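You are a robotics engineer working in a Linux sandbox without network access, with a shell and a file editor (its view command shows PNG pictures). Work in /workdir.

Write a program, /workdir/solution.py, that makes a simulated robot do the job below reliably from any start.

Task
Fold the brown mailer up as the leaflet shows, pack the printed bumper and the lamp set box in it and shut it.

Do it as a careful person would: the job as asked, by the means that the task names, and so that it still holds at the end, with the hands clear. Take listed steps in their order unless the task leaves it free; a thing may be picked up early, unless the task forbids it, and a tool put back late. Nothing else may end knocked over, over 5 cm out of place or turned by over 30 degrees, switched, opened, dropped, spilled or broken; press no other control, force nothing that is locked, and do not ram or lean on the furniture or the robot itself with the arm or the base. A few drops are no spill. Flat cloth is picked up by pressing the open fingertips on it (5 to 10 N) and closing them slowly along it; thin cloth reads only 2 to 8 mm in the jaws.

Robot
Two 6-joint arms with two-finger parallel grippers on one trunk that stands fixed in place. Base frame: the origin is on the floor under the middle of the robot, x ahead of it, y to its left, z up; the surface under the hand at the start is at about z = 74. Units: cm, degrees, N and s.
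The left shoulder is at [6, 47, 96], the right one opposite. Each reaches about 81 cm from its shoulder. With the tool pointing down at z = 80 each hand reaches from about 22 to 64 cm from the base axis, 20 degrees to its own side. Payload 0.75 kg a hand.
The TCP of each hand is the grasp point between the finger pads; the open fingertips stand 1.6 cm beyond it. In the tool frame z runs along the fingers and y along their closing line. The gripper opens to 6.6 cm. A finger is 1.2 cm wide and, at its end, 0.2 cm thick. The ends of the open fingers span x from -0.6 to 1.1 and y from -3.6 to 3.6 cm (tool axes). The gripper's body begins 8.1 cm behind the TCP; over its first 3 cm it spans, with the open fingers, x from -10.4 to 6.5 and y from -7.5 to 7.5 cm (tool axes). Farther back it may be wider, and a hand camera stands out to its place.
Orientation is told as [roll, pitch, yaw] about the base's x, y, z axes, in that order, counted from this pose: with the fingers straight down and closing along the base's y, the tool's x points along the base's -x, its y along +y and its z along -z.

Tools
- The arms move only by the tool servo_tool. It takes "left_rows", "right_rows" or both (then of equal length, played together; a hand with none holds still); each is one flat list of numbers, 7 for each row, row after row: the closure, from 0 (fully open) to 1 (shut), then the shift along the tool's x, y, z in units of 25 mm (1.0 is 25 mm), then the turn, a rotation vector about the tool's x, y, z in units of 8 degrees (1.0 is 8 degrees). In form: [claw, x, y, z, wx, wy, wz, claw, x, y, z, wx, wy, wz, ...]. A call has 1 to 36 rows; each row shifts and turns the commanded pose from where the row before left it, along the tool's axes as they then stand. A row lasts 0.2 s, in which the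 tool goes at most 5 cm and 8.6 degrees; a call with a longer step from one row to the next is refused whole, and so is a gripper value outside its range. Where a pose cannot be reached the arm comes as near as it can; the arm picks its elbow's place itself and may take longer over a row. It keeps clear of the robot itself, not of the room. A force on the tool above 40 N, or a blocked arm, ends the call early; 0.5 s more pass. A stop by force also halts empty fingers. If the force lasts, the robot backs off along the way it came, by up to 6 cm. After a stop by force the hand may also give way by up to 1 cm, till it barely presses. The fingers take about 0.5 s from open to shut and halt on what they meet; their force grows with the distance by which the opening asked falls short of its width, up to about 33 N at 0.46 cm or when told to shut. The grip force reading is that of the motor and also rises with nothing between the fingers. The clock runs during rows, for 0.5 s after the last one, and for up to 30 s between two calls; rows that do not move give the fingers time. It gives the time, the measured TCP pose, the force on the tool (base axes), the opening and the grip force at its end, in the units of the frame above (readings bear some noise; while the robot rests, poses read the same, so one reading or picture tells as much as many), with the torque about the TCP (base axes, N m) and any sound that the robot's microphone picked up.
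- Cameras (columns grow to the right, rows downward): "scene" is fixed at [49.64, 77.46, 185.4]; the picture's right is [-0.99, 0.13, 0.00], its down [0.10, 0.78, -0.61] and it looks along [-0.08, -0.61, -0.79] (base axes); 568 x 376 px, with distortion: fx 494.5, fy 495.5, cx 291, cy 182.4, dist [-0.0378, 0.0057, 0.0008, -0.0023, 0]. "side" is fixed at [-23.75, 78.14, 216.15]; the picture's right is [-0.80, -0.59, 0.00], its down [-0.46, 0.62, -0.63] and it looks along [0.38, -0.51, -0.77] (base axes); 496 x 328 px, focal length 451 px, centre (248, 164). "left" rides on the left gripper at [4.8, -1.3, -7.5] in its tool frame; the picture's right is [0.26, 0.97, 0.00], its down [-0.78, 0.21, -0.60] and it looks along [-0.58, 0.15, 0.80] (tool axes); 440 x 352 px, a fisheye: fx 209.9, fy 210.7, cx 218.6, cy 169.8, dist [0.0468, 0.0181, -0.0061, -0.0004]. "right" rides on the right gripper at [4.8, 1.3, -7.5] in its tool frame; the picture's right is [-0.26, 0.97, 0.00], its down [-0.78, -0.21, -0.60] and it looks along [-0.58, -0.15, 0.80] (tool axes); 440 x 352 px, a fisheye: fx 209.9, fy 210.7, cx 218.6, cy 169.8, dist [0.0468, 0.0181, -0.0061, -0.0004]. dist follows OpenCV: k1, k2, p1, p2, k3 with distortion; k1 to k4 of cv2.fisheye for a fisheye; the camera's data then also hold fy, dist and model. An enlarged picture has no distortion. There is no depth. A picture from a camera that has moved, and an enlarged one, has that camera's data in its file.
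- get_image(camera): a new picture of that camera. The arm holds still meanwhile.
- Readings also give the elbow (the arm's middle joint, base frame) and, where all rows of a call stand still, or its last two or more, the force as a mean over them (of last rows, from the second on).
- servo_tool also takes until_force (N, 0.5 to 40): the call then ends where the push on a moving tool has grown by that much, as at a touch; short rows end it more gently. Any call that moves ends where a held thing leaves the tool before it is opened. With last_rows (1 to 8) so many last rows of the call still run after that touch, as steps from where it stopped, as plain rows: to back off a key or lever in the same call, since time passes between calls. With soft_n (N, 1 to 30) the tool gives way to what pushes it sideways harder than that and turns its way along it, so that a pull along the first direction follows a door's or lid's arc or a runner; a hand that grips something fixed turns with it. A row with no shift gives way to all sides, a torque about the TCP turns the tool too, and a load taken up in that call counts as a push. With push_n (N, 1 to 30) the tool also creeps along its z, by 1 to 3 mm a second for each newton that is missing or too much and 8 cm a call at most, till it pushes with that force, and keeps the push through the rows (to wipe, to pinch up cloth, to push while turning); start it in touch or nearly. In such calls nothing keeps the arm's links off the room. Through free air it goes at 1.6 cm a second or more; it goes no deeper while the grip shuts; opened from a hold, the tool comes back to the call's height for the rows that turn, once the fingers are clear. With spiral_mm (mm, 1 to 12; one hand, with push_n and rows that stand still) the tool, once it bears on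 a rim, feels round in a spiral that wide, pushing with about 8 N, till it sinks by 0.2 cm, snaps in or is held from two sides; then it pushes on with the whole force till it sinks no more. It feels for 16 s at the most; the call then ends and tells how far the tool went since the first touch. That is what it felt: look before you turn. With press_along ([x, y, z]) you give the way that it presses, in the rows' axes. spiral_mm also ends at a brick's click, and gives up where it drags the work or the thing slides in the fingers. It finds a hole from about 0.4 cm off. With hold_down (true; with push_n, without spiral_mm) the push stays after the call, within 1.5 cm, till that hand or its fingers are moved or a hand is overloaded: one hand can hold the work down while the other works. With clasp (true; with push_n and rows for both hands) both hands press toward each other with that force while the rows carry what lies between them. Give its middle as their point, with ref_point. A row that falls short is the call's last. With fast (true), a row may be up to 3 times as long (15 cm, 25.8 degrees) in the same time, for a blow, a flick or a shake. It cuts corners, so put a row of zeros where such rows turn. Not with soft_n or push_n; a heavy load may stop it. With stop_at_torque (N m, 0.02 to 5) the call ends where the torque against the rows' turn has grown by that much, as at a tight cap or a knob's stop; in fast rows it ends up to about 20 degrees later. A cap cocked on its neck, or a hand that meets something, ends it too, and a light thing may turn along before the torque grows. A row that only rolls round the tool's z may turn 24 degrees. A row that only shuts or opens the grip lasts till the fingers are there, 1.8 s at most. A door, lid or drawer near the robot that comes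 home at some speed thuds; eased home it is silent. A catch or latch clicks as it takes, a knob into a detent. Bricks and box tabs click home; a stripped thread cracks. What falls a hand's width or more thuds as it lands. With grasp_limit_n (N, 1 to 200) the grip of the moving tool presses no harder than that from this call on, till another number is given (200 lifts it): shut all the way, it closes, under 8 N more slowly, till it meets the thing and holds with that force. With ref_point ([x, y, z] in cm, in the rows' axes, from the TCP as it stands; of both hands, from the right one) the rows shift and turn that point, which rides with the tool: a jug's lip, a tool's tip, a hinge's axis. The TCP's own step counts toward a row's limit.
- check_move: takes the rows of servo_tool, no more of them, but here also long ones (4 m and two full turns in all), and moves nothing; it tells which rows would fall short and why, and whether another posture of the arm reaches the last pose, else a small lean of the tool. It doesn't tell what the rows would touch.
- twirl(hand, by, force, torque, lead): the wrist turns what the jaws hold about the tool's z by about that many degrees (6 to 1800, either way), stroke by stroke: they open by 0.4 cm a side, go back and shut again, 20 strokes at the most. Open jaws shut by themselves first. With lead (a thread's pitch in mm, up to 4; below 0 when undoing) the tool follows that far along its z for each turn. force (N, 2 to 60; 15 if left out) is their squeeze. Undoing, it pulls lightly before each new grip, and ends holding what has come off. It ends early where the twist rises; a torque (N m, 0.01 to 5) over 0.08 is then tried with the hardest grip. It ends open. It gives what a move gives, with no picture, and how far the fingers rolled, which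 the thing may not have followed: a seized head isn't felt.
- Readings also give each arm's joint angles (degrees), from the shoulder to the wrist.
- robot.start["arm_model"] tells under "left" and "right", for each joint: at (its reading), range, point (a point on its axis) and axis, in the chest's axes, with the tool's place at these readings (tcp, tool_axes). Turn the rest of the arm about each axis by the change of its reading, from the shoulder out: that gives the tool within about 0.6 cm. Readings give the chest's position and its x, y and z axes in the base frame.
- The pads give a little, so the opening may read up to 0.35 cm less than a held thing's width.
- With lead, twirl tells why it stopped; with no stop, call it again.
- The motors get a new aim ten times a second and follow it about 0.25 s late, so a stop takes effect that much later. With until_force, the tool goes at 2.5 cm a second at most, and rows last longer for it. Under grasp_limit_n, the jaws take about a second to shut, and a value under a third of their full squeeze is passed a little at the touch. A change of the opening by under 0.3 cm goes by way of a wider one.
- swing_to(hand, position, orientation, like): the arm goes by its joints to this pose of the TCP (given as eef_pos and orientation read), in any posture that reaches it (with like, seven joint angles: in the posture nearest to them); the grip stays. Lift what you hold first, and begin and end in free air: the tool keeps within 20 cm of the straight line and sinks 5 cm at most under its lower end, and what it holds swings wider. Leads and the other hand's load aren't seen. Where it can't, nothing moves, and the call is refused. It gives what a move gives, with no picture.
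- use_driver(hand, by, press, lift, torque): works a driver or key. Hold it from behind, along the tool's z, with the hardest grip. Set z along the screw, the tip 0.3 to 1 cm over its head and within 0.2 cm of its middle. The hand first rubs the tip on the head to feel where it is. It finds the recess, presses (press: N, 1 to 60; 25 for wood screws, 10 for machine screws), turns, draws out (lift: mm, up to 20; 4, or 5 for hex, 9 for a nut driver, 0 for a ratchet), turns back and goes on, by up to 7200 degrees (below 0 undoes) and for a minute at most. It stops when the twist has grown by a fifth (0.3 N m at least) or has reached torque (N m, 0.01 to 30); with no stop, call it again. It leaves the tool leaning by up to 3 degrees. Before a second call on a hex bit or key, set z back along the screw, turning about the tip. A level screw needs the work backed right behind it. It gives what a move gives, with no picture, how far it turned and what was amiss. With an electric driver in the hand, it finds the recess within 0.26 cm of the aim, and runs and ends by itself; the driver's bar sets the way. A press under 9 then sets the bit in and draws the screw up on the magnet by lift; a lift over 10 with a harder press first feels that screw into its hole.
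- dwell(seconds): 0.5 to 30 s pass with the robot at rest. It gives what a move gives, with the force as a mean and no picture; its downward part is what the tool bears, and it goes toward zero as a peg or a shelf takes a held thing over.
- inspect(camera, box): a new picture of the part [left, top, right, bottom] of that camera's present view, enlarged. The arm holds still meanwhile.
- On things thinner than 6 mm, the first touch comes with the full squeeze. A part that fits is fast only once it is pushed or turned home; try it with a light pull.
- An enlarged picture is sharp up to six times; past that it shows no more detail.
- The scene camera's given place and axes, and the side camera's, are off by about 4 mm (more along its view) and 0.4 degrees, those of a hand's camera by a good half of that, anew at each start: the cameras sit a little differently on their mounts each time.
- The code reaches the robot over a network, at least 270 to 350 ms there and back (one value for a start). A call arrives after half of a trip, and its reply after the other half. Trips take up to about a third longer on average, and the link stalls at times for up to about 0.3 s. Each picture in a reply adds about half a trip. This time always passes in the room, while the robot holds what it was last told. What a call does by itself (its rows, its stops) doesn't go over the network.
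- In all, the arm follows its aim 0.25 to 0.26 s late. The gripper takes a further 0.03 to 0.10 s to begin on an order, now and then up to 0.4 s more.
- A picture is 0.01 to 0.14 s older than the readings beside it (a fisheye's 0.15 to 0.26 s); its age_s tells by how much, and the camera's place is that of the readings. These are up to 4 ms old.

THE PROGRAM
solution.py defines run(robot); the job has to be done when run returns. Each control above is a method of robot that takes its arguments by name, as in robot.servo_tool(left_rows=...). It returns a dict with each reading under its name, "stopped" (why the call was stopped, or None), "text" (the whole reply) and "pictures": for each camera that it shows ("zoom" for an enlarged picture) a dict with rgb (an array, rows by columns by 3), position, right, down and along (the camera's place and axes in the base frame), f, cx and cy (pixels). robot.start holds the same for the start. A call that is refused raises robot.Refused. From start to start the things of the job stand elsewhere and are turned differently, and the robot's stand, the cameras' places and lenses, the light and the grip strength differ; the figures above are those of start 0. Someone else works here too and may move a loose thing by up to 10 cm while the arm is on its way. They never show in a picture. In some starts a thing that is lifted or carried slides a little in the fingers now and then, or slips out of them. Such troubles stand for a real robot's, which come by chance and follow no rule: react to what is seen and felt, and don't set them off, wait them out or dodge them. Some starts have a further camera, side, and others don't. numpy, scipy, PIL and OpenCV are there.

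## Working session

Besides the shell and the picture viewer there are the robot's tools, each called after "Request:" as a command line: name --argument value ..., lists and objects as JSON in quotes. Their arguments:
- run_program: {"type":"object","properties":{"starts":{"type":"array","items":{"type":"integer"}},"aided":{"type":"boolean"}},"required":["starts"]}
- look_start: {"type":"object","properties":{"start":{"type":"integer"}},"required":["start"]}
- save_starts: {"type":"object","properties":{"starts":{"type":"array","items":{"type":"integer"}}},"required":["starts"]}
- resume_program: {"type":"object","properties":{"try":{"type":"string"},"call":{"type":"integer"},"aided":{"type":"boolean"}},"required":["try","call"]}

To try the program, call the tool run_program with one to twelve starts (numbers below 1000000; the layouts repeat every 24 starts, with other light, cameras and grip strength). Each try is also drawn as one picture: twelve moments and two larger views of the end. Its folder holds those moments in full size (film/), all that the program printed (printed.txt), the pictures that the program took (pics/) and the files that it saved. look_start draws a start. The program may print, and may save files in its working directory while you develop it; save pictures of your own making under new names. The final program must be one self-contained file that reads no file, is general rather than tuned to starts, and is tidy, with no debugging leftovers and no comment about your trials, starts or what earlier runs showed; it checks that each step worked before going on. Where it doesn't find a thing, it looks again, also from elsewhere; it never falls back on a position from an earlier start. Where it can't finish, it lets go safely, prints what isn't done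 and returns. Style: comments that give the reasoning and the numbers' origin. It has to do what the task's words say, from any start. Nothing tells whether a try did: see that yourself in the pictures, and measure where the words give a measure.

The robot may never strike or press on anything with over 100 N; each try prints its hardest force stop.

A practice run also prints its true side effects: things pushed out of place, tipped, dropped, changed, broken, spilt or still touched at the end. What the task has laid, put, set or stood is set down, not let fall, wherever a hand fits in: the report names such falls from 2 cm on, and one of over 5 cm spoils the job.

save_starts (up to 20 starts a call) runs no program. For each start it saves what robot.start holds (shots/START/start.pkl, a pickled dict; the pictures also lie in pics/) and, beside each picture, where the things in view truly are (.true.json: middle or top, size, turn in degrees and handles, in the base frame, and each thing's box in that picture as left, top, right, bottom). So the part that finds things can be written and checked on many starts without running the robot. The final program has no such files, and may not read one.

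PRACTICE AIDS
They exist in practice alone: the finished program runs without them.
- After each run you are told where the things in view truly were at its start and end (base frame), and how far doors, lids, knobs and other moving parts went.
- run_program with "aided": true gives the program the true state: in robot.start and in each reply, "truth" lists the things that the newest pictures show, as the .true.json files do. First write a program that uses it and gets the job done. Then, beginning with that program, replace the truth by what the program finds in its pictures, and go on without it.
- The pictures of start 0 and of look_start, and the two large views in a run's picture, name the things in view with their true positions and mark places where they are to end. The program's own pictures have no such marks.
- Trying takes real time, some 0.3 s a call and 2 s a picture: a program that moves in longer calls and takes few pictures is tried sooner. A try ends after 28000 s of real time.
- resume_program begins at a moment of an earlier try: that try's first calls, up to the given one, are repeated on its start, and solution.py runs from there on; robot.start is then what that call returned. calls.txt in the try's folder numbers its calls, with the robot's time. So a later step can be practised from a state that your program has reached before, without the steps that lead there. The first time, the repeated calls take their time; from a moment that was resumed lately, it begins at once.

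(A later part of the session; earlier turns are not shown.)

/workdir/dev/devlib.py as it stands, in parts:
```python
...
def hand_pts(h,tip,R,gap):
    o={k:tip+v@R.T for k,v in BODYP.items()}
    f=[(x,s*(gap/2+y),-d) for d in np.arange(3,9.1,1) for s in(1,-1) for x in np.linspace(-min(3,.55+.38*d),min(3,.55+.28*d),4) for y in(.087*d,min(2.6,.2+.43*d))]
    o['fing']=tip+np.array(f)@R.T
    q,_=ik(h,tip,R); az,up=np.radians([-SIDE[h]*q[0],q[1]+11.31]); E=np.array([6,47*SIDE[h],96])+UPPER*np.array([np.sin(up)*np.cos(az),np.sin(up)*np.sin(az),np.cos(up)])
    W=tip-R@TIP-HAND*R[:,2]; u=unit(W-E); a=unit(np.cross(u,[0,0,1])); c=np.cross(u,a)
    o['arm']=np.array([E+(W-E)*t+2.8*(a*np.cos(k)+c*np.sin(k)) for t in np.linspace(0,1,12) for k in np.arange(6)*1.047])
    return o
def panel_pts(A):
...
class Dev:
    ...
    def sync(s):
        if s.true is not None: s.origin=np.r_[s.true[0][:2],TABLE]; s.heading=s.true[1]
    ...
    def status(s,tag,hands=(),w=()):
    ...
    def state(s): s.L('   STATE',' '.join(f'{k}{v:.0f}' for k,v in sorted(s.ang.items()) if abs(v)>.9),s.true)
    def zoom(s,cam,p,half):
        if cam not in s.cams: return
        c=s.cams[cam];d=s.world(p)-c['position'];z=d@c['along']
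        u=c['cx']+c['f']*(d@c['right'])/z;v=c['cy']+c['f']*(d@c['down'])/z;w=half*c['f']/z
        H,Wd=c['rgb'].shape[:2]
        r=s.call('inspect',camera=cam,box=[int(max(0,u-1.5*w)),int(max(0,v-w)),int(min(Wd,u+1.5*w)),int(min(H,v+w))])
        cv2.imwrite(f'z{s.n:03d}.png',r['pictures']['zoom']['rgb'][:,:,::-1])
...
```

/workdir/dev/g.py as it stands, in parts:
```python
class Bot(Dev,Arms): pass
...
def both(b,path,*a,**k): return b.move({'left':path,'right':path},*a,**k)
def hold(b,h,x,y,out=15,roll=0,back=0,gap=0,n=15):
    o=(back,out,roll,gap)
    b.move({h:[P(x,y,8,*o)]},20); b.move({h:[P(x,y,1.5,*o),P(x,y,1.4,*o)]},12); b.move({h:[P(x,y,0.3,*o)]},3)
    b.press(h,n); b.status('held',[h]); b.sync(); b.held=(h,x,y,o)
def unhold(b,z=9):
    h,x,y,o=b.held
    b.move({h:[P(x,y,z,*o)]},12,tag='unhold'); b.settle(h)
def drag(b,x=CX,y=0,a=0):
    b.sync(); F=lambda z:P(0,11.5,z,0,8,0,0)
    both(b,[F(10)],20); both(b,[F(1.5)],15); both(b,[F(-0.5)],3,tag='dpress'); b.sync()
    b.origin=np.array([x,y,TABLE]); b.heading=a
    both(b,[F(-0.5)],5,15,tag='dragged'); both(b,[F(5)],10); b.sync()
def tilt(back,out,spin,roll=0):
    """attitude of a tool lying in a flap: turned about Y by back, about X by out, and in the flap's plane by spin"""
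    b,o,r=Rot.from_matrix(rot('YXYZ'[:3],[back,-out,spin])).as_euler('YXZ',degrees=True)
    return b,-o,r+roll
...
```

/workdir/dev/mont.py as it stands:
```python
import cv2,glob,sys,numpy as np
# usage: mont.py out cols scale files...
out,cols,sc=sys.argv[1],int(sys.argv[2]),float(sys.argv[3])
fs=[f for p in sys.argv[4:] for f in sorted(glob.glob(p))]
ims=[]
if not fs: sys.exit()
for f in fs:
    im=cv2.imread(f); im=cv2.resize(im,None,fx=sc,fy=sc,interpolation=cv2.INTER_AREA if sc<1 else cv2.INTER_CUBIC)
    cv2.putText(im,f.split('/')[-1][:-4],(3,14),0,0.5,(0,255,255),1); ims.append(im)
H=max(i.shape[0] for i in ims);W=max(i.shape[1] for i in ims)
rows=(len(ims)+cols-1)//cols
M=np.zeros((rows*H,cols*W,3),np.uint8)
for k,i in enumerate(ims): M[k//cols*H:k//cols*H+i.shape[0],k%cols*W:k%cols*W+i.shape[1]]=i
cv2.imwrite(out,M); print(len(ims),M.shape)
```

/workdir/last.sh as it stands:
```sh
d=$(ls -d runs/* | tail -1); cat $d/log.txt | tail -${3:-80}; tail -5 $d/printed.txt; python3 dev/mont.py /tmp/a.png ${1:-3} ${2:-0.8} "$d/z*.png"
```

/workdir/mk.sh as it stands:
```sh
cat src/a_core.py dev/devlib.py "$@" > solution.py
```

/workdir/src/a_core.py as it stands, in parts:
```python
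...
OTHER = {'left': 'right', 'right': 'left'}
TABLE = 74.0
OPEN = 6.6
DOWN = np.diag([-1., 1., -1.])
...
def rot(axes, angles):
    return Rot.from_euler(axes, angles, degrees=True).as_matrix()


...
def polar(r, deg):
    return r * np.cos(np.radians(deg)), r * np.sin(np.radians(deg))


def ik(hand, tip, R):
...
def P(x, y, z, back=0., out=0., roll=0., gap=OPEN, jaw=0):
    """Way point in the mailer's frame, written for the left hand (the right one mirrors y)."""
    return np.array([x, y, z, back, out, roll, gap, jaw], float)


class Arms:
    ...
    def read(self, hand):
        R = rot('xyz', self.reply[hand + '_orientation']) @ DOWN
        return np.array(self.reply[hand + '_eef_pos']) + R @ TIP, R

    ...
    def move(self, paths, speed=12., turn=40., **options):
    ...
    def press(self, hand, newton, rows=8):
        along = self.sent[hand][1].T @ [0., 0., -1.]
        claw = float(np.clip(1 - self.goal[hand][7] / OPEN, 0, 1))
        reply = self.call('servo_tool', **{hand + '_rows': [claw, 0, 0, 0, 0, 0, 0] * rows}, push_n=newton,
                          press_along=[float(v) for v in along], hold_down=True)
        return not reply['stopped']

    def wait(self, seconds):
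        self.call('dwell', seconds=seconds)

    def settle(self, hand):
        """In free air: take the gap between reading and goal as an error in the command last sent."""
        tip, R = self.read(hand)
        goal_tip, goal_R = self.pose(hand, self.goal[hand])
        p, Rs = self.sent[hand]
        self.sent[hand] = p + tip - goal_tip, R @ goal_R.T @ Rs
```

View /workdir/start0/pics/000_scene.png

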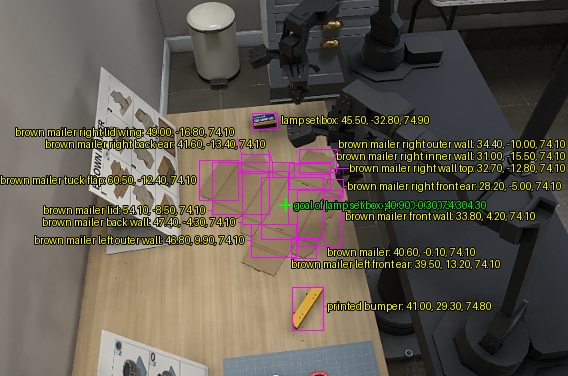

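```bash
cd /workdir; ls pics runs | head -80; cat runs/041_start6/log.txt | tail -40; python3 -c "
import json
t=json.load(open('shots/6/pics/000_scene.true.json'))
for x in t['things']: print(x)
"
```

```text
pics:

runs:
003_start7
004_start13
005_start13
006_start13
007_start7
008_start7
009_start1
010_start0
011_start1
011_start2
012_start0
013_start0
014_start0
015_start0
016_start0
017_start0
018_start0
019_start0
020_start0
021_start6
022_start6
023_start6
024_start6
025_start6
026_start6
027_start6
028_start6
029_start6
030_start6
031_start6
032_start6
033_start6
034_start7
035_start6
036_start6
037_start6
038_start6
039_start6
040_start6
041_start6
3 dpress |l -0.2,11.8,0.4 e-0.2,0.3,0.9 F-21,17,25 w0.0 |r 0.0,-11.6,0.4 e0.0,-0.1,0.9 F-9,-14,24 w0.0 |box 0.0,0.0 0
4 dragged |l 0.9,11.6,0.5 e0.9,0.1,1.0 F13,-8,-2 w0.0 |r 0.5,-11.1,0.5 e0.5,0.4,1.0 F10,11,1 w0.0 |box 1.2,0.4 -3
10 held |r -4.0,-4.7,0.6 e0.0,0.3,0.3 F-8,-16,20 w0.0 |box 0.3,0.4 0
13 touch |l -7.5,10.8,0.5 e-0.0,-0.1,0.1 F-6,10,9 w6.6 |box -0.0,0.1 0
14 preload |l -7.4,9.5,0.5 e0.1,1.0,-0.3 F-9,20,7 w6.6 |box -0.0,0.1 0
15 lift |l -7.4,7.7,4.4 e0.1,0.5,0.3 F-5,10,0 w6.6 |box -0.0,0.1 0 Lfe54
17 up |l -7.6,8.5,2.7 e0.0,0.2,-0.0 F8,-9,-10 w3.1 |box 0.1,0.1 0 Lfe59
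18 pinch |l -7.5,9.1,2.5 e0.1,-0.2,0.3 F4,-6,3 w0.2 |box 0.1,0.1 0 Lfe70
19 raise |l -6.6,9.1,3.1 e0.2,-0.1,0.2 F-9,8,8 w0.2 |box 0.1,0.2 0 F17
20 raise |l -5.6,9.0,3.5 e0.2,-0.2,0.2 F-9,6,7 w0.2 |box 0.1,0.2 0 F36
21 raise |l -4.6,9.0,3.6 e0.1,-0.3,0.3 F-11,6,6 w0.2 |box 0.1,0.2 0 F56
22 free |l -0.8,11.3,7.2 e0.1,0.0,-0.4 F-1,-1,-8 w3.0 |box 0.2,0.2 0 F25 Lfe38
24 unhold |r -4.1,-5.0,7.9 e-0.1,-0.0,-1.1 F-0,-1,-9 w0.0 |box -0.0,0.1 0
28 held |r 4.0,-6.2,0.6 e0.5,0.3,0.3 F-12,-15,21 w0.0 |box 0.4,0.6 0
29 front |l -8.9,5.4,1.4 e-0.1,0.4,-0.2 F3,-2,5 w6.4 |box 0.0,0.0 0
30 push55 |l -4.9,5.3,3.7 e-0.3,0.3,-0.6 F-3,2,-10 w6.4 |box 0.7,0.3 -4 F46
31 push85 |l -3.0,5.0,4.6 e-0.5,-0.0,-0.5 F-12,12,3 w6.4 |box 0.8,0.4 -4 F67
32 push95 |l -2.3,5.1,4.6 e-0.5,0.1,-0.5 F-14,11,3 w6.4 |box 0.9,0.5 -5 F72
33 push105 |l -1.5,5.0,4.7 e-0.5,-0.0,-0.4 F-15,13,4 w6.4 |box 0.9,0.5 -5 F80
34 push115 |l -0.9,4.9,4.6 e-0.6,-0.1,-0.2 F-15,12,5 w6.4 |box 1.0,0.6 -5 F90
35 push125 |l -0.6,4.7,4.4 e-0.9,-0.3,-0.1 F-18,15,9 w6.5 |box 1.0,0.6 -5 F94
36 push135 |l 0.2,4.9,3.8 e-0.8,-0.1,-0.2 F-16,13,10 w6.5 |box 1.6,0.7 -9
37 push145 |l 0.7,4.8,3.4 e-0.8,-0.2,-0.1 F-18,15,10 w6.5 |box 2.0,0.7 -11 !! HH 2.2 big/rail@0/1
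38 push150 |l 0.8,4.7,3.1 e-0.9,-0.3,-0.1 F-20,15,12 w6.5 |box 2.1,0.7 -11 !! HH 1.8 big/rail@0/1
41 held |box 2.4,0.7 -12 Lfe36
42 back |l -4.9,5.3,9.4 e-0.1,0.3,-0.3 F6,-9,-6 w6.4 |box 2.4,0.7 -12 F55
43 unhold |r 3.6,-6.5,7.0 e0.1,0.0,-2.0 F0,-1,-9 w0.0 |box 2.0,0.5 -12
   STATE F55 Lfe36 (array([39.1,  1.7, 74.2]), -15.0, 0)
{'name': 'brown mailer', 'centre': [37.9, 1.3, 74.1], 'size': [17.6, 10.3, 0.3], 'yaw': -96.0, 'tilt': 0, 'foot_top_z': [74.0, 74.3], 'box': [279, 184, 353, 252]}
{'name': 'printed bumper', 'centre': [34.1, 37.4, 74.8], 'size': [11.6, 2.4, 1.7], 'yaw': 142.0, 'tilt': 0, 'foot_top_z': [74.0, 75.7], 'box': [206, 132, 248, 143]}
{'name': 'brown mailer inside', 'top': [38.3, 1.2, 74.3], 'size': [13.2, 7.6], 'yaw': -96.0}
{'name': 'lamp set box', 'centre': [33.4, -26.6, 74.9], 'size': [7.0, 4.2, 1.8], 'yaw': -78.0, 'tilt': 0, 'foot_top_z': [74.0, 75.8]}
{'name': 'brown mailer right wall top', 'centre': [36.3, -13.6, 74.1], 'moves': 'turns', 'axis': [-0.99, 0.1, 0.0], 'pivot': [36.4, -13.3, 74.1], 'now': -0.0, 'shut_open': [90.0, 0.0]}
{'name': 'brown mailer right outer wall', 'centre': [36.7, -10.4, 74.1], 'moves': 'turns', 'axis': [-0.99, 0.1, 0.0], 'pivot': [37.0, -7.5, 74.1], 'now': -0.0, 'shut_open': [90.0, 0.0], 'box': [316, 234, 350, 271]}
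{'name': 'brown mailer right inner wall', 'centre': [36.0, -16.7, 74.1], 'handles': [[35.8, -18.8, 74.1]], 'moves': 'turns', 'axis': [-0.99, 0.1, 0.0], 'pivot': [36.3, -13.9, 74.1], 'now': -0.0, 'shut_open': [90.0, 0.0]}
{'name': 'brown mailer right front ear', 'centre': [28.9, -8.6, 74.1], 'handles': [[29.1, -10.3, 74.1]], 'moves': 'turns', 'axis': [-0.99, 0.1, 0.0], 'pivot': [28.9, -6.3, 74.1], 'now': -0.0, 'shut_open': [90.0, 0.0], 'box': [295, 251, 325, 275]}
{'name': 'brown mailer left front ear', 'centre': [31.1, 12.8, 74.1], 'handles': [[31.7, 14.4, 74.1]], 'moves': 'turns', 'axis': [0.99, -0.1, 0.0], 'pivot': [30.7, 10.6, 74.1], 'now': -0.0, 'shut_open': [90.0, 0.0], 'box': [257, 188, 278, 209]}
{'name': 'brown mailer left wall top', 'centre': [39.4, 16.2, 74.1], 'moves': 'turns', 'axis': [0.99, -0.1, 0.0], 'pivot': [39.4, 15.8, 74.1], 'now': -0.0, 'shut_open': [90.0, 0.0], 'box': [268, 168, 301, 183]}
{'name': 'brown mailer left outer wall', 'centre': [39.1, 13.0, 74.1], 'moves': 'turns', 'axis': [0.99, -0.1, 0.0], 'pivot': [38.8, 10.1, 74.1], 'now': -0.0, 'shut_open': [90.0, 0.0], 'box': [268, 169, 314, 199]}
{'name': 'brown mailer left inner wall', 'centre': [39.7, 19.3, 74.1], 'handles': [[40.0, 21.4, 74.1]], 'moves': 'turns', 'axis': [0.99, -0.1, 0.0], 'pivot': [39.5, 16.5, 74.1], 'now': -0.0, 'shut_open': [90.0, 0.0], 'box': [260, 155, 299, 182]}
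{'name': 'brown mailer right back ear', 'centre': [44.6, -10.2, 74.1], 'handles': [[44.1, -11.9, 74.1]], 'moves': 'turns', 'axis': [-0.99, 0.1, 0.0], 'pivot': [45.1, -8.0, 74.1], 'now': 0.0, 'shut_open': [90.0, 0.0]}
{'name': 'brown mailer front wall', 'centre': [29.9, 2.1, 74.1], 'moves': 'turns', 'axis': [0.1, 0.99, 0.0], 'pivot': [32.8, 1.8, 74.1], 'now': 0.0, 'shut_open': [90.0, 0.0], 'box': [260, 200, 316, 262]}
{'name': 'brown mailer left back ear', 'centre': [46.9, 11.2, 74.1], 'handles': [[46.6, 12.9, 74.1]], 'moves': 'turns', 'axis': [0.99, -0.1, 0.0], 'pivot': [46.8, 8.9, 74.1], 'now': 0.0, 'shut_open': [90.0, 0.0], 'box': [307, 167, 330, 184]}
{'name': 'brown mailer back wall', 'centre': [45.9, 0.5, 74.1], 'moves': 'turns', 'axis': [-0.1, -0.99, 0.0], 'pivot': [43.0, 0.8, 74.1], 'now': -0.0, 'shut_open': [90.0, 0.0], 'box': [315, 177, 358, 232]}
```

```bash
cd /workdir
cat > dev/opt.py <<'E'
import numpy as np
exec(open('/workdir/src/a_core.py').read()); exec(open('/workdir/dev/devlib.py').read())
def ear_pose(e,th,ph,sg,flip,r=2.3,rho=2.1):
    c,s=polar(1,th); rr=np.array([e*c,0,s]); n=np.array([-e*s,0,c]); Y=np.array([0,1.,0])
    c,s=polar(1,ph); u=c*Y+s*n; m=-s*Y+c*n
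    c,s=polar(1,sg); z=-(c*u+s*rr); y=m if flip else -m
    return np.array([5.15*e,8.5,.15])+r*rr+rho*u, np.c_[np.cross(y,z),y,z]
def score(tipl,R,cx,cy=0,A=None,gap=0,a=0):
    Z=rot('Z',a); tip=Z@tipl+[cx,cy,TABLE]; Rw=Z@R; q,d=ik('left',tip,Rw); H=hand_pts('left',tip,Rw,gap)
    body=np.vstack([v for k,v in H.items() if k!='fing']); tb=body[:,2].min()-TABLE
    pl=np.maximum(body[:,0]-17.5,body[:,2]-84).min()
    pc=9
    if A is not None:
        pp=np.vstack(list(panel_pts(A).values()))@Z.T+[cx,cy,TABLE]; pc=min(9,cKDTree(body).query(pp,distance_upper_bound=5)[0].min())
    m=dict(d=(60-d)/1.5,J6=(q[4]-5)/6,J6h=(126-q[4])/5,J5=(175-abs(q[3]))/6,J7=(175-abs(q[5]))/6,J2=(70-q[1])/3,J4=(168-q[2])/4,tb=tb,pl=pl,pc=pc)
    return m,q
E
cat > /tmp/s1.py <<'E'
exec(open('/workdir/dev/opt.py').read())
from scipy.optimize import minimize
import sys
KN=[0,30,60,90,115,142]
def ev(e,flip,cx,sg,phs,t0,show=False):
    w=99;c=0;q0=None
    for th in np.arange(t0,143,14):
        ph=np.interp(th,KN,phs); p,R=ear_pose(e,th,ph,sg,flip)
        m,q=score(p,R,cx,A={'F':th} if e<0 and show else {'B':th,'F':82} if show else None); k=min(m,key=m.get); w=min(w,m[k]); c+=sum(np.exp(-v) for v in m.values())
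        if q0 is not None: c+=max(0,abs(q-q0).max()-45)*.1
        q0=q
        if show: print(f'   {th} ph{ph:.0f} {k} {m[k]:.1f} pc{m["pc"]:.1f}',q.round().astype(int))
    return c,w
for e,flip,t0 in((1,0,0),(-1,0,0),(-1,1,0),(-1,0,28),(-1,1,28)):
    best=None
    for sg0 in(35,55):
        def f(x): return ev(e,flip,np.clip(x[0],33,40),x[1],[np.clip(x[2],55,90),np.clip(x[3],0,90),x[4],min(x[5],10),np.clip(x[6],-70,-10),np.clip(x[7],-70,-15)],t0)[0]
        r=minimize(f,[36,sg0,70,60,30,0,-20,-40],method='Powell',options=dict(maxfev=260,xtol=.5))
        if best is None or r.fun<best.fun: best=r
    x=best.x; print(e,flip,t0,round(best.fun,2),x.round())
    ev(e,flip,np.clip(x[0],33,40),x[1],[np.clip(x[2],55,90),np.clip(x[3],0,90),x[4],min(x[5],10),np.clip(x[6],-70,-10),np.clip(x[7],-70,-15)],t0,True)
E
time python3 /tmp/s1.py
```

```text
1 0 0 23.88 [ 31.  43.  56.  64.  26.  19. -76. -17.]
   0 ph56 tb 0.8 pc1.8 [30 67 49 44 94  7]
   14 ph60 pc 2.0 pc2.0 [33 55 66 37 78  4]
   28 ph63 pc 2.2 pc2.2 [37 45 80 30 61  5]
   42 ph49 pc 1.6 pc1.6 [ 37  37  96  43  43 -23]
   56 ph31 pc 1.1 pc1.1 [ 34  36 105  66  38 -66]
   70 ph21 pc 0.9 pc0.9 [ 34  35 111  83  34 -99]
   84 ph13 pc 0.8 pc0.8 [  35   34  116   99   32 -129]
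   98 ph-16 pc 0.9 pc0.9 [  32   38  107   75   43 -139]
   112 ph-60 pc 2.0 pc2.0 [  37   45   80   34   63 -136]
   126 ph-48 pc 1.6 pc1.6 [  39   34  103   45   35 -145]
   140 ph-21 pc 0.9 pc0.9 [ 43  33 127 150  31 125]
-1 0 0 0.47 [ 41.  46.  92.  91.  92.   2. -29. -39.]
   0 ph90 pl 1.5 pc9.0 [ 74  38 108 -72  47 132]
   14 ph90 pl 4.2 pc9.0 [ 68  34 105 -51  40 107]
   28 ph90 J6 6.1 pc9.0 [ 61  34  98 -24  42  79]
   42 ph91 J6 7.9 pc9.0 [55 37 88 -5 52 57]
   56 ph92 d 5.8 pc9.0 [50 44 76  7 68 45]
   70 ph62 tb 7.2 pc9.0 [39 41 87 32 59 45]
   84 ph20 tb 2.9 pc4.4 [ 34  36 109  69  42  46]
   98 ph-8 tb 2.5 pc9.0 [ 37  33 118  88  34  58]
   112 ph-25 J6 4.1 pc9.0 [ 39  31 116  79  30  91]
   126 ph-33 J6 5.4 pc9.0 [ 37  33 109  61  37 122]
   140 ph-39 pc 4.9 pc4.9 [ 35  38  99  52  50 141]
-1 1 0 3.03 [ 41.  25.  94.  98.  84.   7. -43. -39.]
   0 ph90 pl -0.1 pc9.0 [ 66  34 103 -38  39 -85]
   14 ph90 pl 2.7 pc9.0 [  59   34   96  -14   45 -111]
   28 ph90 pl 6.0 pc9.0 [  53   38   86    3   57 -128]
   42 ph88 d 5.9 pc9.0 [  47   44   76   15   70 -138]
   56 ph85 d 3.8 pc9.0 [  42   53   64   24   85 -141]
   70 ph58 pc 3.4 pc3.4 [  33   51   79   47   76 -145]
   84 ph22 tb 0.5 pc0.6 [  27   45  105   83   63 -153]
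   98 ph-9 tb 0.2 pc0.6 [  32   40  124  120   55 -156]
   112 ph-37 tb 2.3 pc4.3 [  45   32  130  153   37 -148]
   126 ph-41 J6 3.5 pc4.5 [  43   30  125  129   26 -115]
   140 ph-39 pc 3.9 pc3.9 [ 37  33 117  94  32 -77]
-1 0 28 0.06 [ 48.  59. 217. 100. 102.  11. -20. -34.]
   28 ph90 pl 5.0 pc9.0 [ 66  34 104 -48  40 103]
   42 ph95 J6 6.9 pc9.0 [ 61  35  94 -23  46  72]
   56 ph100 d 6.9 pc9.0 [55 41 81 -7 60 50]
   70 ph71 d 8.0 pc9.0 [46 39 87 16 55 53]
   84 ph28 J6 6.0 pc9.0 [ 39  35 102  43  41  67]
   98 ph0 pc 5.0 pc5.0 [ 38  33 107  52  37  88]
   112 ph-16 J6 6.2 pc9.0 [ 38  35 104  48  42 113]
   126 ph-26 tb 5.6 pc9.0 [ 36  39  95  44  54 131]
   140 ph-33 pc 4.4 pc4.4 [ 34  46  85  43  68 145]
-1 1 28 0.19 [ 42.  43. 261. 118.  84.  15. -25. -49.]
   28 ph90 pl 2.5 pc9.0 [  60   34   97  -20   43 -106]
   42 ph88 pl 5.8 pc9.0 [  54   36   90    0   51 -125]
   56 ph85 d 6.7 pc9.0 [  48   42   80   13   64 -135]
   70 ph59 J7 6.4 pc9.0 [  38   41   88   36   59 -136]
   84 ph25 pc 3.9 pc3.9 [  33   38  105   66   48 -136]
   98 ph-1 pc 3.3 pc3.3 [  34   35  115   85   41 -125]
   112 ph-20 pc 4.2 pc4.2 [ 37  33 116  84  34 -99]
   126 ph-34 J6 4.9 pc9.0 [ 38  33 111  66  35 -61]
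   140 ph-47 tb 6.3 pc9.0 [ 38  36 101  47  44 -27]
real	0m56.680s
user	0m54.705s
sys	0m0.289s
```

```bash
cd /workdir; cat > /tmp/s2.py <<'E'
exec(open('/workdir/dev/opt.py').read())
def ev(e,flip,cx,cy,sg,KN,phs,show=False,r=2.3,rho=2.1,a=0):
    out=[]
    for th in np.arange(0,143,10):
        ph=np.interp(th,KN,phs); p,R=ear_pose(e,th,ph,sg,flip,r,rho)
        m,q=score(p,R,cx,cy,A={'F':th} if e<0 else {'B':th,'F':82},a=a); k=min(m,key=m.get); out.append((m[k],k,th))
        if show: print(f'   {th} ph{ph:.0f} {k} {m[k]:.1f} pc{m["pc"]:.1f} tb{m["tb"]:.1f}',q.round().astype(int))
    return sorted(out)[:3]
for sg in(30,35,40):
  for end in(-30,-45,-60):
    print(sg,end,[(round(a,1),b,int(c)) for a,b,c in ev(1,0,35,4,sg,[0,50,90,110,140],[80,75,0,end*.8,end])])
ev(1,0,35,4,35,[0,50,90,110,140],[80,75,0,-45,-50],True)
ev(-1,0,39,0,47,[0,50,90,110,140],[88,88,0,-25,-40],True)
E
time python3 /tmp/s2.py
```

```text
30 -30 [(np.float64(0.1), 'J7', 120), (np.float64(0.6), 'J6', 60), (np.float64(0.6), 'J7', 130)]
30 -45 [(np.float64(-0.7), 'J7', 140), (np.float64(0.6), 'J6', 60), (np.float64(0.9), 'J7', 130)]
30 -60 [(np.float64(0.6), 'J6', 60), (np.float64(1.2), 'pc', 90), (np.float64(1.5), 'tb', 80)]
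35 -30 [(np.float64(0.4), 'J7', 120), (np.float64(0.6), 'J6', 60), (np.float64(0.8), 'J7', 130)]
35 -45 [(np.float64(-0.8), 'J7', 140), (np.float64(0.6), 'J6', 60), (np.float64(1.2), 'J7', 130)]
35 -60 [(np.float64(0.6), 'J6', 60), (np.float64(1.3), 'd', 0), (np.float64(1.9), 'pc', 90)]
40 -30 [(np.float64(-0.5), 'J2', 0), (np.float64(0.7), 'J7', 120), (np.float64(1.0), 'J7', 130)]
40 -45 [(np.float64(-0.8), 'J7', 140), (np.float64(-0.5), 'J2', 0), (np.float64(1.2), 'pc', 90)]
40 -60 [(np.float64(-0.5), 'J2', 0), (np.float64(1.2), 'pc', 90), (np.float64(1.3), 'pc', 80)]
   0 ph80 d 1.3 pc4.4 tb4.1 [32 65 44 25 97 26]
   10 ph79 d 3.4 pc4.3 tb7.0 [34 54 61 22 82 23]
   20 ph78 pc 4.3 pc4.3 tb9.4 [36 46 75 19 67 22]
   30 ph77 pc 4.2 pc4.2 tb10.2 [39 39 86 15 53 23]
   40 ph76 pc 4.2 pc4.2 tb10.4 [42 34 96  9 40 27]
   50 ph75 J6 3.6 pc4.1 tb9.3 [ 45  30 105  -2  26  37]
   60 ph56 J6 0.6 pc2.8 tb6.5 [ 41  27 118  74   9 -56]
   70 ph38 pc 2.5 pc2.5 tb4.0 [  34   30  123  118   26 -123]
   80 ph19 pc 2.1 pc2.1 tb2.4 [  28   35  121  108   40 -138]
   90 ph0 pc 1.9 pc1.9 tb2.1 [  24   39  114   92   49 -146]
   100 ph-22 pc 2.1 pc2.1 tb2.5 [  23   42  102   70   56 -147]
   110 ph-45 pc 2.7 pc2.7 tb4.5 [  26   44   90   49   62 -146]
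   120 ph-47 pc 2.8 pc2.8 tb5.7 [  28   39   97   50   52 -153]
   130 ph-48 J7 2.5 pc2.9 tb6.5 [  31   34  104   52   41 -160]
   140 ph-50 J7 1.0 pc2.9 tb6.4 [  34   31  111   57   30 -169]
   0 ph88 pl 0.7 pc9.0 tb3.3 [ 75  37 110 -74  47 137]
   10 ph88 pl 2.6 pc9.0 tb5.6 [ 71  34 108 -60  40 120]
   20 ph88 pl 4.1 pc9.0 tb7.6 [ 66  32 105 -42  38 100]
   30 ph88 J6 5.8 pc9.0 tb9.5 [ 61  32 100 -22  40  79]
   40 ph88 J6 7.0 pc9.0 tb11.0 [57 35 94 -7 47 63]
   50 ph88 d 8.0 pc9.0 tb12.0 [52 38 86  4 56 52]
   60 ph66 J6 7.2 pc9.0 tb9.5 [44 36 95 25 48 47]
   70 ph44 tb 6.0 pc9.0 tb6.0 [ 39  35 103  48  43  43]
   80 ph22 tb 3.4 pc4.8 tb3.4 [ 36  34 112  71  38  41]
   90 ph0 tb 2.7 pc9.0 tb2.7 [ 38  32 120  92  33  45]
   100 ph-12 tb 2.9 pc9.0 tb2.9 [ 39  31 120  92  31  61]
   110 ph-25 J6 3.7 pc9.0 tb4.3 [ 40  30 119  83  27  87]
   120 ph-30 J6 4.6 pc9.0 tb5.6 [ 39  31 114  68  33 110]
   130 ph-35 tb 5.5 pc9.0 tb5.5 [ 38  34 108  58  40 129]
   140 ph-40 J7 5.2 pc9.0 tb5.3 [ 36  37 101  51  49 144]
real	0m3.219s
user	0m3.191s
sys	0m0.125s
```

```bash
cd /workdir; cat > dev/h.py <<'E'
def framed(tip,R,gap,jaw=0,near=0.):
    back,out,roll=Rot.from_matrix(R@DOWN).as_euler('YXZ',degrees=True)
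    return P(*tip,back,-out,(roll-near+180)%360-180+near,gap,jaw)
def on_ear(e,th,ph,sg,gap=0,r=2.3,rho=2.1,back=0):
    c,s=polar(1,th); up,n,Y=np.array([e*c,0,s]),np.array([-e*s,0,c]),np.array([0,1.,0])
    c,s=polar(1,ph); u,m=c*Y+s*n,c*n-s*Y
    c,s=polar(1,sg); z=-(c*u+s*up)
    return framed(np.array([5.15*e,8.5,.15])+r*up+rho*u-back*z,np.c_[np.cross(-m,z),-m,z],gap,0,-60*e)
WALL={-1:dict(sg=46,th=[0,50,90,110,140],ph=[85,85,0,-25,-40]),1:dict(sg=35,th=[0,20,60,90,110,140],ph=[80,75,38,-5,-45,-55])}
def wall(b,h,e,top=140):
    o=OTHER[h]; W=WALL[e]; sg=W['sg']; X=7.5*e
    b.move({h:[P(X,16,10,0,8,0)],o:[P(4*e,8,10,0,18,0,0)]},20)
    hold(b,o,4*e,5,out=18,n=17)
    F=lambda y,z:P(X,y,z,0,8,0,OPEN,1); E=13.15; d=1.3; L=4.65
    b.move({h:[F(E+1.2,5)]},20); b.move({h:[F(E+1.2,1.2)]},10); b.move({h:[F(E+1.0,0)]},2,tag='touch')
    b.move({h:[F(E,0.05),F(E-d,0.35)]},3,tag='preload')
    b.move({h:[F(8.5+polar(L,f)[0]-d,0.35+polar(L,f)[1]) for f in np.linspace(0,42,7)[1:]]},5,tag='lift')
    b.move({h:[F(9.6,3.3),F(9.3,2.4)]},5,tag='up')
    g=on_ear(e,0,W['ph'][0],sg); g1=g.copy(); g1[6:]=3,1; g1[1]+=.3
    b.move({h:[g1]},6,tag='spin'); b.move({h:[g,g]},6,tag='pinch')
    unhold(b,7); b.move({o:[P(0,16,7,0,20,0,0)]},20); b.move({o:[P(0,16,1.5,0,20,0,0)]},12); b.move({o:[P(0,16,.3,0,20,0,0)]},3); b.press(o,17); b.held=(o,0,16,(0,20,0,0))
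    G=lambda th,**k:on_ear(e,th,np.interp(th,W['th'],W['ph']),sg,**k)
    for a in range(0,top,20): b.move({h:[G(t) for t in np.linspace(a,min(top,a+20),5)[1:]]},6,40,tag='over')
    b.zoom('scene',(0,0,3),18)
    b.wait(25); b.status('held')
    b.move({h:[G(t) for t in np.linspace(top,84,12)[1:]]},6,40,tag='back')
    b.move({h:[G(84,gap=2.5),G(84,gap=2.5),G(84,gap=2.5,back=7)]},10,tag='free'); b.settle(h)
    unhold(b,9)
    b.zoom('scene',(0,0,3),18)
E
cat > dev/r1.py <<'E'
def run(robot):
    b=Bot(robot); drag(b,40,0,0); wall(b,'left',-1); b.state()
    b.move({'left':[P(0,18,12,0,10,0,0)]},20)
    drag(b,34.5,4,0); wall(b,'left',1); b.state()
E
cat >> dev/mock.py <<'E'
E
python3 - <<'E'
import re
s=open('/workdir/dev/g.py').read()
s=s.replace("both(b,[F(-0.5)],5,15,tag='dragged'); both(b,[F(5)],10); b.sync()","both(b,[F(-0.5)],5,15,tag='dragged')\n    if hasattr(b.robot,'t'): b.robot.r['truth'][0].update(centre=[x,y,74.1],yaw=a-90)\n    both(b,[F(5)],10); b.sync()")
s=s[:s.index('def tilt')]
open('/workdir/dev/g.py','w').write(s)
E
sh mk.sh dev/g.py dev/h.py dev/r1.py; CX=38 python3 dev/mock.py
```

```text
16 up   HH 1.1 rail/rail@2/3
17 spin   HH 1.3 rail/rail@0/6
53 up   HH 1.1 rail/rail@2/3
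54 spin   HH 1.5 rail/rail@0/5
```

```bash
cd /workdir; python3 - <<'E'
s=open('/workdir/dev/h.py').read()
s=s.replace("F=lambda y,z:P(X,y,z,0,8,0,OPEN,1)","F=lambda y,z,gap=OPEN:P(X,y,z,0,8,0,gap,1)").replace("[F(9.6,3.3),F(9.3,2.4)]","[F(9.6,3.3,4.5),F(9.3,2.4,3)]")
open('/workdir/dev/h.py','w').write(s)
E
sh mk.sh dev/g.py dev/h.py dev/r1.py; CX=38 python3 dev/mock.py
```

```text
(no output)
```

Request:
run_program --starts '[6]' --aided true

```text
start 6: the program crashed; ended at 7 s after 4 calls; force stops 0; side effects: mailer right side is still touched; mailer left side is still touched; picture: runs/042_start6/film.png
truly, at the start (base frame, cm): brown mailer middle [37.9, 1.3, 74.1], turned -96.0 degrees; printed bumper middle [34.1, 37.4, 74.8], turned 142.0 degrees; brown mailer inside top [38.3, 1.2, 74.3], turned -96.0 degrees; lamp set box middle [33.4, -26.6, 74.9], turned -78.0 degrees; brown mailer right wall top middle [36.3, -13.6, 74.1], turned to -0.0 degrees (shut 90.0, open 0.0); brown mailer right outer wall middle [36.7, -10.4, 74.1], turned to -0.0 degrees (shut 90.0, open 0.0); brown mailer right inner wall middle [36.0, -16.7, 74.1], turned to -0.0 degrees (shut 90.0, open 0.0); brown mailer right front ear middle [28.9, -8.6, 74.1], turned to -0.0 degrees (shut 90.0, open 0.0); brown mailer left front ear middle [31.1, 12.8, 74.1], turned to -0.0 degrees (shut 90.0, open 0.0); brown mailer left wall top middle [39.4, 16.2, 74.1], turned to -0.0 degrees (shut 90.0, open 0.0); brown mailer left outer wall middle [39.1, 13.0, 74.1], turned to -0.0 degrees (shut 90.0, open 0.0); brown mailer left inner wall middle [39.7, 19.3, 74.1], turned to -0.0 degrees (shut 90.0, open 0.0); brown mailer right back ear middle [44.6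, -10.2, 74.1], turned to 0.0 degrees (shut 90.0, open 0.0); brown mailer front wall middle [29.9, 2.1, 74.1], turned to 0.0 degrees (shut 90.0, open 0.0); brown mailer left back ear middle [46.9, 11.2, 74.1], turned to 0.0 degrees (shut 90.0, open 0.0); brown mailer back wall middle [45.9, 0.5, 74.1], turned to -0.0 degrees (shut 90.0, open 0.0)
truly, at the end (base frame, cm): brown mailer middle [39.8, 0.5, 74.1], turned -93.0 degrees; printed bumper middle [34.1, 37.4, 74.8], turned 142.0 degrees; brown mailer inside top [40.2, 0.5, 74.3], turned -93.0 degrees; lamp set box middle [33.4, -26.6, 74.9], turned -78.0 degrees; brown mailer left outer wall middle [40.4, 12.3, 74.1], turned to -0.1 degrees (shut 90.0, open 0.0); brown mailer right outer wall middle [39.1, -11.2, 74.1], turned to -0.0 degrees (shut 90.0, open 0.0); brown mailer left wall top middle [40.6, 15.5, 74.2], turned to 1.2 degrees (shut 90.0, open 0.0); brown mailer right wall top middle [39.0, -14.4, 74.2], turned to 1.0 degrees (shut 90.0, open 0.0); brown mailer left inner wall middle [40.8, 18.6, 74.2], turned to -0.0 degrees (shut 90.0, open 0.0); brown mailer right inner wall middle [38.8, -17.6, 74.2], turned to -0.0 degrees (shut 90.0, open 0.0); brown mailer right back ear middle [47.1, -10.6, 74.2], turned to 0.1 degrees (shut 90.0, open 0.0); brown mailer left back ear middle [48.3, 10.8, 74.2], turned to 0.1 degrees (shut 90.0, open 0.0); brown mailer left front ear middle [32.5, 11.7, 74.2], turned to 0.1 degrees (shut 90.0, open 0.0); brown mailer right front ear middle [31.3, -9.8, 74.2], turned to 0.1 degrees (shut 90.0, open 0.0); brown mailer back wall middle [47.8, 0.1, 74.2], turned to 0.0 degrees (shut 90.0, open 0.0); brown mailer front wall middle [31.8, 1.0, 74.2], turned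 to 0.1 degrees (shut 90.0, open 0.0)
truly, parts that move: brown mailer right wall top turns from 90 (shut) to 0 (open) degrees: -0 at the start, -0 to 1 on the way, 1 at the end; brown mailer right outer wall turns from 90 (shut) to 0 (open) degrees: -0 at the start, -0 to -0 on the way, -0 at the end; brown mailer right inner wall turns from 90 (shut) to 0 (open) degrees: -0 at the start, -0 to -0 on the way, -0 at the end; brown mailer right front ear turns from 90 (shut) to 0 (open) degrees: -0 at the start, -0 to 0.1 on the way, 0.1 at the end; brown mailer left front ear turns from 90 (shut) to 0 (open) degrees: -0 at the start, -0 to 0.1 on the way, 0.1 at the end; brown mailer left wall top turns from 90 (shut) to 0 (open) degrees: -0 at the start, -0 to 1.2 on the way, 1.2 at the end; brown mailer left outer wall turns from 90 (shut) to 0 (open) degrees: -0 at the start, -0.1 to -0 on the way, -0.1 at the end; brown mailer left inner wall turns from 90 (shut) to 0 (open) degrees: -0 at the start, -0 to -0 on the way, -0 at the end
Traceback (most recent call last):
  File "solution.py", line 317, in run
    b=Bot(robot); drag(b,40,0,0); wall(b,'left',-1); b.state()
                  ~~~~^^^^^^^^^^
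  File "solution.py", line 285, in drag
    if hasattr(b.robot,'t'): b.robot.r['truth'][0].update(centre=[x,y,74.1],yaw=a-90)
                             ~~~~~~~~~^^^^^^^^^
TypeError: 'function' object is not subscriptable
```

```bash
cd /workdir; sh last.sh 2 0.8
```

```text
3 dpress |l -0.1,11.8,0.4 e-0.1,0.3,0.9 F-22,17,25 w0.0 |r 0.1,-11.6,0.4 e0.1,-0.1,0.9 F-10,-16,23 w0.0 |box 0.0,0.0 0
4 dragged |l 0.5,11.9,0.4 e0.5,0.4,0.9 F-11,18,20 w0.0 |r -0.6,-10.8,0.5 e-0.6,0.7,1.0 F-20,-12,19 w0.0 |box -0.2,0.5 -3
                  ~~~~^^^^^^^^^^
  File "solution.py", line 285, in drag
    if hasattr(b.robot,'t'): b.robot.r['truth'][0].update(centre=[x,y,74.1],yaw=a-90)
                             ~~~~~~~~~^^^^^^^^^
TypeError: 'function' object is not subscriptable
```

```bash
cd /workdir; sed -i "s/if hasattr(b.robot,'t')/if type(b.robot).__name__=='M'/" dev/g.py; sh mk.sh dev/g.py dev/h.py dev/r1.py; CX=38 python3 dev/mock.py
```

```text
(no output)
```

Request:
run_program --starts '[6]' --aided true

```text
start 6: the program ran to its end; ended at 179 s after 73 calls; force stops 0; side effects: none; picture: runs/043_start6/film.png
truly, at the start (base frame, cm): brown mailer middle [37.9, 1.3, 74.1], turned -96.0 degrees; printed bumper middle [34.1, 37.4, 74.8], turned 142.0 degrees; brown mailer inside top [38.3, 1.2, 74.3], turned -96.0 degrees; lamp set box middle [33.4, -26.6, 74.9], turned -78.0 degrees; brown mailer right wall top middle [36.3, -13.6, 74.1], turned to -0.0 degrees (shut 90.0, open 0.0); brown mailer right outer wall middle [36.7, -10.4, 74.1], turned to -0.0 degrees (shut 90.0, open 0.0); brown mailer right inner wall middle [36.0, -16.7, 74.1], turned to -0.0 degrees (shut 90.0, open 0.0); brown mailer right front ear middle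 [28.9, -8.6, 74.1], turned to -0.0 degrees (shut 90.0, open 0.0); brown mailer left front ear middle [31.1, 12.8, 74.1], turned to -0.0 degrees (shut 90.0, open 0.0); brown mailer left wall top middle [39.4, 16.2, 74.1], turned to -0.0 degrees (shut 90.0, open 0.0); brown mailer left outer wall middle [39.1, 13.0, 74.1], turned to -0.0 degrees (shut 90.0, open 0.0); brown mailer left inner wall middle [39.7, 19.3, 74.1], turned to -0.0 degrees (shut 90.0, open 0.0); brown mailer right back ear middle [44.6, -10.2, 74.1], turned to 0.0 degrees (shut 90.0, open 0.0); brown mailer front wall middle [29.9, 2.1, 74.1], turned to 0.0 degrees (shut 90.0, open 0.0); brown mailer left back ear middle [46.9, 11.2, 74.1], turned to 0.0 degrees (shut 90.0, open 0.0); brown mailer back wall middle [45.9, 0.5, 74.1], turned to -0.0 degrees (shut 90.0, open 0.0)
truly, at the end (base frame, cm): brown mailer middle [36.0, 4.9, 74.2], turned -88.0 degrees; printed bumper middle [34.1, 37.4, 74.8], turned 142.0 degrees; brown mailer inside top [36.4, 5.0, 74.3], turned -88.0 degrees; lamp set box middle [33.4, -26.6, 74.9], turned -78.0 degrees; brown mailer left back ear middle [41.7, 15.8, 76.8], turned to -9.3 degrees (shut 90.0, open 0.0); brown mailer left lid wing middle [42.8, 15.0, 84.8], turned to 0.8 degrees (shut 90.0, open 0.0); brown mailer left wall top middle [35.6, 19.9, 74.2], turned to 0.5 degrees (shut 90.0, open 0.0); brown mailer left inner wall middle [35.5, 23.1, 74.2], turned to -0.0 degrees (shut 90.0, open 0.0); brown mailer right inner wall middle [36.6, -13.2, 74.2], turned to 0.4 degrees (shut 90.0, open 0.0); brown mailer right wall top middle [36.5, -10.0, 74.2], turned to -0.4 degrees (shut 90.0, open 0.0); brown mailer left outer wall middle [35.7, 16.7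, 74.2], turned to 0.2 degrees (shut 90.0, open 0.0); brown mailer right front ear middle [30.8, -6.0, 76.9], turned to -1.0 degrees (shut 90.0, open 0.0); brown mailer right lid wing middle [43.3, -4.6, 84.8], turned to 2.6 degrees (shut 90.0, open 0.0); brown mailer right outer wall middle [36.4, -6.8, 74.2], turned to 0.0 degrees (shut 90.0, open 0.0); brown mailer right back ear middle [42.0, -5.6, 76.9], turned to -1.1 degrees (shut 90.0, open 0.0); brown mailer left front ear middle [30.4, 15.5, 76.9], turned to 5.7 degrees (shut 90.0, open 0.0)
truly, parts that move: brown mailer right wall top turns from 90 (shut) to 0 (open) degrees: -0 at the start, -0.9 to 1.3 on the way, -0.4 at the end; brown mailer right outer wall turns from 90 (shut) to 0 (open) degrees: -0 at the start, -4.5 to 0.5 on the way, 0 at the end; brown mailer right inner wall turns from 90 (shut) to 0 (open) degrees: -0 at the start, -0 to 2.3 on the way, 0.4 at the end; brown mailer right front ear turns from 90 (shut) to 0 (open) degrees: -0 at the start, -6.1 to 0.4 on the way, -1 at the end; brown mailer left front ear turns from 90 (shut) to 0 (open) degrees: -0 at the start, -39 to 86.1 on the way, 5.7 at the end; brown mailer left wall top turns from 90 (shut) to 0 (open) degrees: -0 at the start, -0 to 0.9 on the way, 0.5 at the end; brown mailer left outer wall turns from 90 (shut) to 0 (open) degrees: -0 at the start, -0.1 to 0.7 on the way, 0.2 at the end; brown mailer left inner wall turns from 90 (shut) to 0 (open) degrees: -0 at the start, -0 to -0 on the way, -0 at the end
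```

```bash
cd /workdir; sh last.sh 2 0.8
```

```text
3 dpress |l -0.1,11.8,0.4 e-0.1,0.3,0.9 F-21,16,25 w0.0 |r 0.1,-11.6,0.5 e0.1,-0.1,1.0 F-9,-14,23 w0.0 |box 0.0,0.0 0
4 dragged |l 0.5,11.9,0.5 e0.5,0.4,1.0 F-11,18,21 w0.0 |r -0.6,-10.7,0.4 e-0.6,0.8,0.9 F-19,-11,16 w0.0 |box -0.3,0.6 -3
10 held |r -4.1,-4.6,0.6 e-0.1,0.4,0.3 F-9,-13,22 w0.0 |box 0.2,0.4 -1
13 touch |l -7.5,10.8,0.5 e0.0,-0.1,0.1 F-9,13,9 w6.6 |box -0.0,0.1 0
14 preload |l -7.4,9.6,0.5 e0.1,1.0,-0.4 F-13,21,10 w6.6 |box -0.0,0.1 0
15 lift |l -7.5,8.1,4.1 e0.0,0.7,0.2 F-6,12,1 w6.6 |box -0.0,0.1 0 Lfe49
16 up |l -7.5,8.0,2.4 e0.0,0.2,-0.2 F2,-2,6 w3.0 |box 0.1,0.1 0 Lfe70
17 spin |l -7.3,8.0,2.1 e0.2,0.5,-0.3 F3,-2,5 w3.0 |box 0.1,0.1 0 Lfe80
18 pinch |l -7.3,9.0,2.1 e0.2,0.3,-0.2 F6,-12,-7 w0.2 |box 0.1,0.1 0 Lfe85
19 unhold |r -4.2,-5.2,5.8 e-0.2,-0.2,-1.2 F-1,-1,-8 w0.0 |box 0.0,0.0 0
24 over |l -6.4,8.6,3.0 e0.2,-0.0,0.1 F-0,-1,-8 w0.2 |box 0.1,0.2 0 F20
25 over |l -5.4,8.5,3.2 e0.1,-0.2,-0.0 F-7,8,2 w0.2 |box -0.0,0.3 1 F40
26 over |l -4.5,9.4,3.0 e0.1,-0.1,-0.0 F12,-11,-8 w0.2 |box -0.2,0.4 2 F61 Lfe66
27 over |l -4.7,10.8,2.3 e0.1,0.4,-0.3 F11,-4,-10 w0.2 |box -0.3,0.5 2 F81 Lfe25
28 over |l -5.1,11.2,2.2 e0.1,0.6,-0.3 F8,5,-8 w0.2 |box -0.1,0.4 2 F100 Lfe-9
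29 over |l -4.8,10.8,2.4 e0.1,0.5,-0.2 F-12,13,8 w0.2 |box 0.1,0.4 1 F121 Lfe-28
30 over |l -4.4,10.3,2.6 e-0.2,0.2,-0.1 F-15,11,9 w0.2 |box 0.1,0.4 1 F139 Lfe-39 Rfe-3
32 held |box 0.2,0.4 1 Rfe-6
33 back |l -4.5,11.0,2.1 e0.4,0.4,-0.4 F-9,9,4 w0.2 |box -0.0,0.4 2 t1 F86 Lfe16 Rfe-1 Ri2 Ro-4
34 free |l -4.4,15.1,7.6 e-0.0,-0.2,0.0 F10,-5,-9 w2.5 |box -0.1,0.4 2 F83 Lfe6 Ro-1
35 unhold |r 0.1,-15.9,8.1 e0.1,0.1,-0.9 F0,-0,-9 w0.0 |box -0.1,0.2 2 Ri0
   STATE F83 Lfe6 Rfe-1 (array([39.9,  1. , 74.2]), -1.0, 0)
40 dpress |l -0.2,11.5,0.4 e-0.2,0.0,0.9 F-13,13,24 w0.0 |r -0.5,-11.3,0.4 e-0.5,0.2,0.9 F-12,-14,23 w0.0 |box 0.0,0.0 0
41 dragged |l 0.9,11.1,0.5 e0.9,-0.4,1.0 F12,-7,1 w0.0 |r 0.8,-11.5,0.5 e0.8,-0.0,1.0 F12,9,-2 w0.0 |box 1.5,-0.4 0
47 held |r 3.9,-4.6,0.6 e-0.1,0.4,0.3 F-12,-15,21 w0.0 |box 0.2,0.5 0
50 touch |l 7.5,10.8,0.5 e0.0,-0.1,0.1 F-7,7,8 w6.6 |box 0.1,0.1 0
51 preload |l 7.6,9.7,0.5 e0.1,1.1,-0.4 F-15,18,7 w6.6 |box 0.1,0.1 0
52 lift |l 7.8,8.0,3.8 e0.3,0.6,-0.1 F-0,3,-6 w6.6 |box 0.2,0.2 -1 Lbe52
53 up |l 7.5,8.2,2.3 e0.0,0.4,-0.3 F2,-2,6 w3.0 |box 0.2,0.2 -1 Lbe68
54 spin |l 7.5,7.9,2.4 e0.1,0.2,-0.1 F-24,16,5 w3.0 |box 0.2,0.2 -1 Lbe71 !! IK l d59.4 [33, 45, 34, 12, 61, 28] [39, 70, 75, 26, 102, 32]
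55 pinch |l 7.5,8.7,2.2 e0.0,-0.2,0.0 F26,-19,-0 w0.2 |box 0.2,0.3 0 Lbe82 !! IK l d59.1 [32, 67, 37, 25, 100, 27] [32, 69, 39, 26, 101, 28]
56 unhold |r 3.7,-5.2,5.1 e-0.3,-0.2,-1.9 F-2,-1,-7 w0.0 |box 0.2,0.3 0
61 over |l 7.0,9.4,2.8 e0.4,0.4,-0.0 F16,-8,-3 w0.2 |box 0.5,0.8 0 B20 Lbe77
62 over |l 6.5,10.3,3.0 e0.8,0.7,0.1 F14,-4,-5 w0.2 |box 0.5,0.9 0 B38 Lbe58
63 over |l 6.1,11.3,2.7 e0.9,1.1,-0.1 F3,9,10 w0.2 |box 0.5,0.9 0 B58 Lbe40
64 over |l 6.3,11.7,2.4 e1.1,1.1,-0.1 F-6,12,8 w0.2 |box 0.5,0.9 0 B77 Lbe10
65 over |l 6.4,11.3,2.6 e0.8,0.9,0.0 F-8,11,7 w0.2 |box 0.3,0.9 1 B98 Lbe-26
66 over |l 6.0,10.6,3.0 e0.7,0.7,0.0 F15,-0,-6 w0.2 |box 0.3,0.9 1 B118 Lbe-50 Rw-14 !! rrail~Rw 0.9
67 over |l 5.2,10.5,3.0 e0.7,0.8,0.1 F14,2,-3 w0.2 |box 0.3,0.9 1 Lbe-57 Rw-5 !! lbig~Lw 0.4; rrail~Rw 0.7
69 held |box 0.2,0.9 2 Lbe-59 Rbe-4
70 back |l 6.1,11.8,2.3 e0.8,1.2,-0.2 F11,12,-6 w0.2 |box 0.3,0.9 1 B83 Lbe2 Rbe-1
71 free |l 5.2,16.4,6.5 e-0.1,0.1,-0.0 F9,-3,-10 w2.5 |box 0.2,1.0 2 Lbe-9 Rw3
72 unhold |r 0.2,-15.9,8.0 e0.2,0.1,-1.0 F-1,0,-9 w0.0 |box 0.1,0.8 2
   STATE B83 F82 Lbe-9 Lfe6 Rbe-1 Rfe-1 Rw3 (array([36. ,  4.9, 74.2]), 2.0, 0)
4 (604, 908, 3)
```

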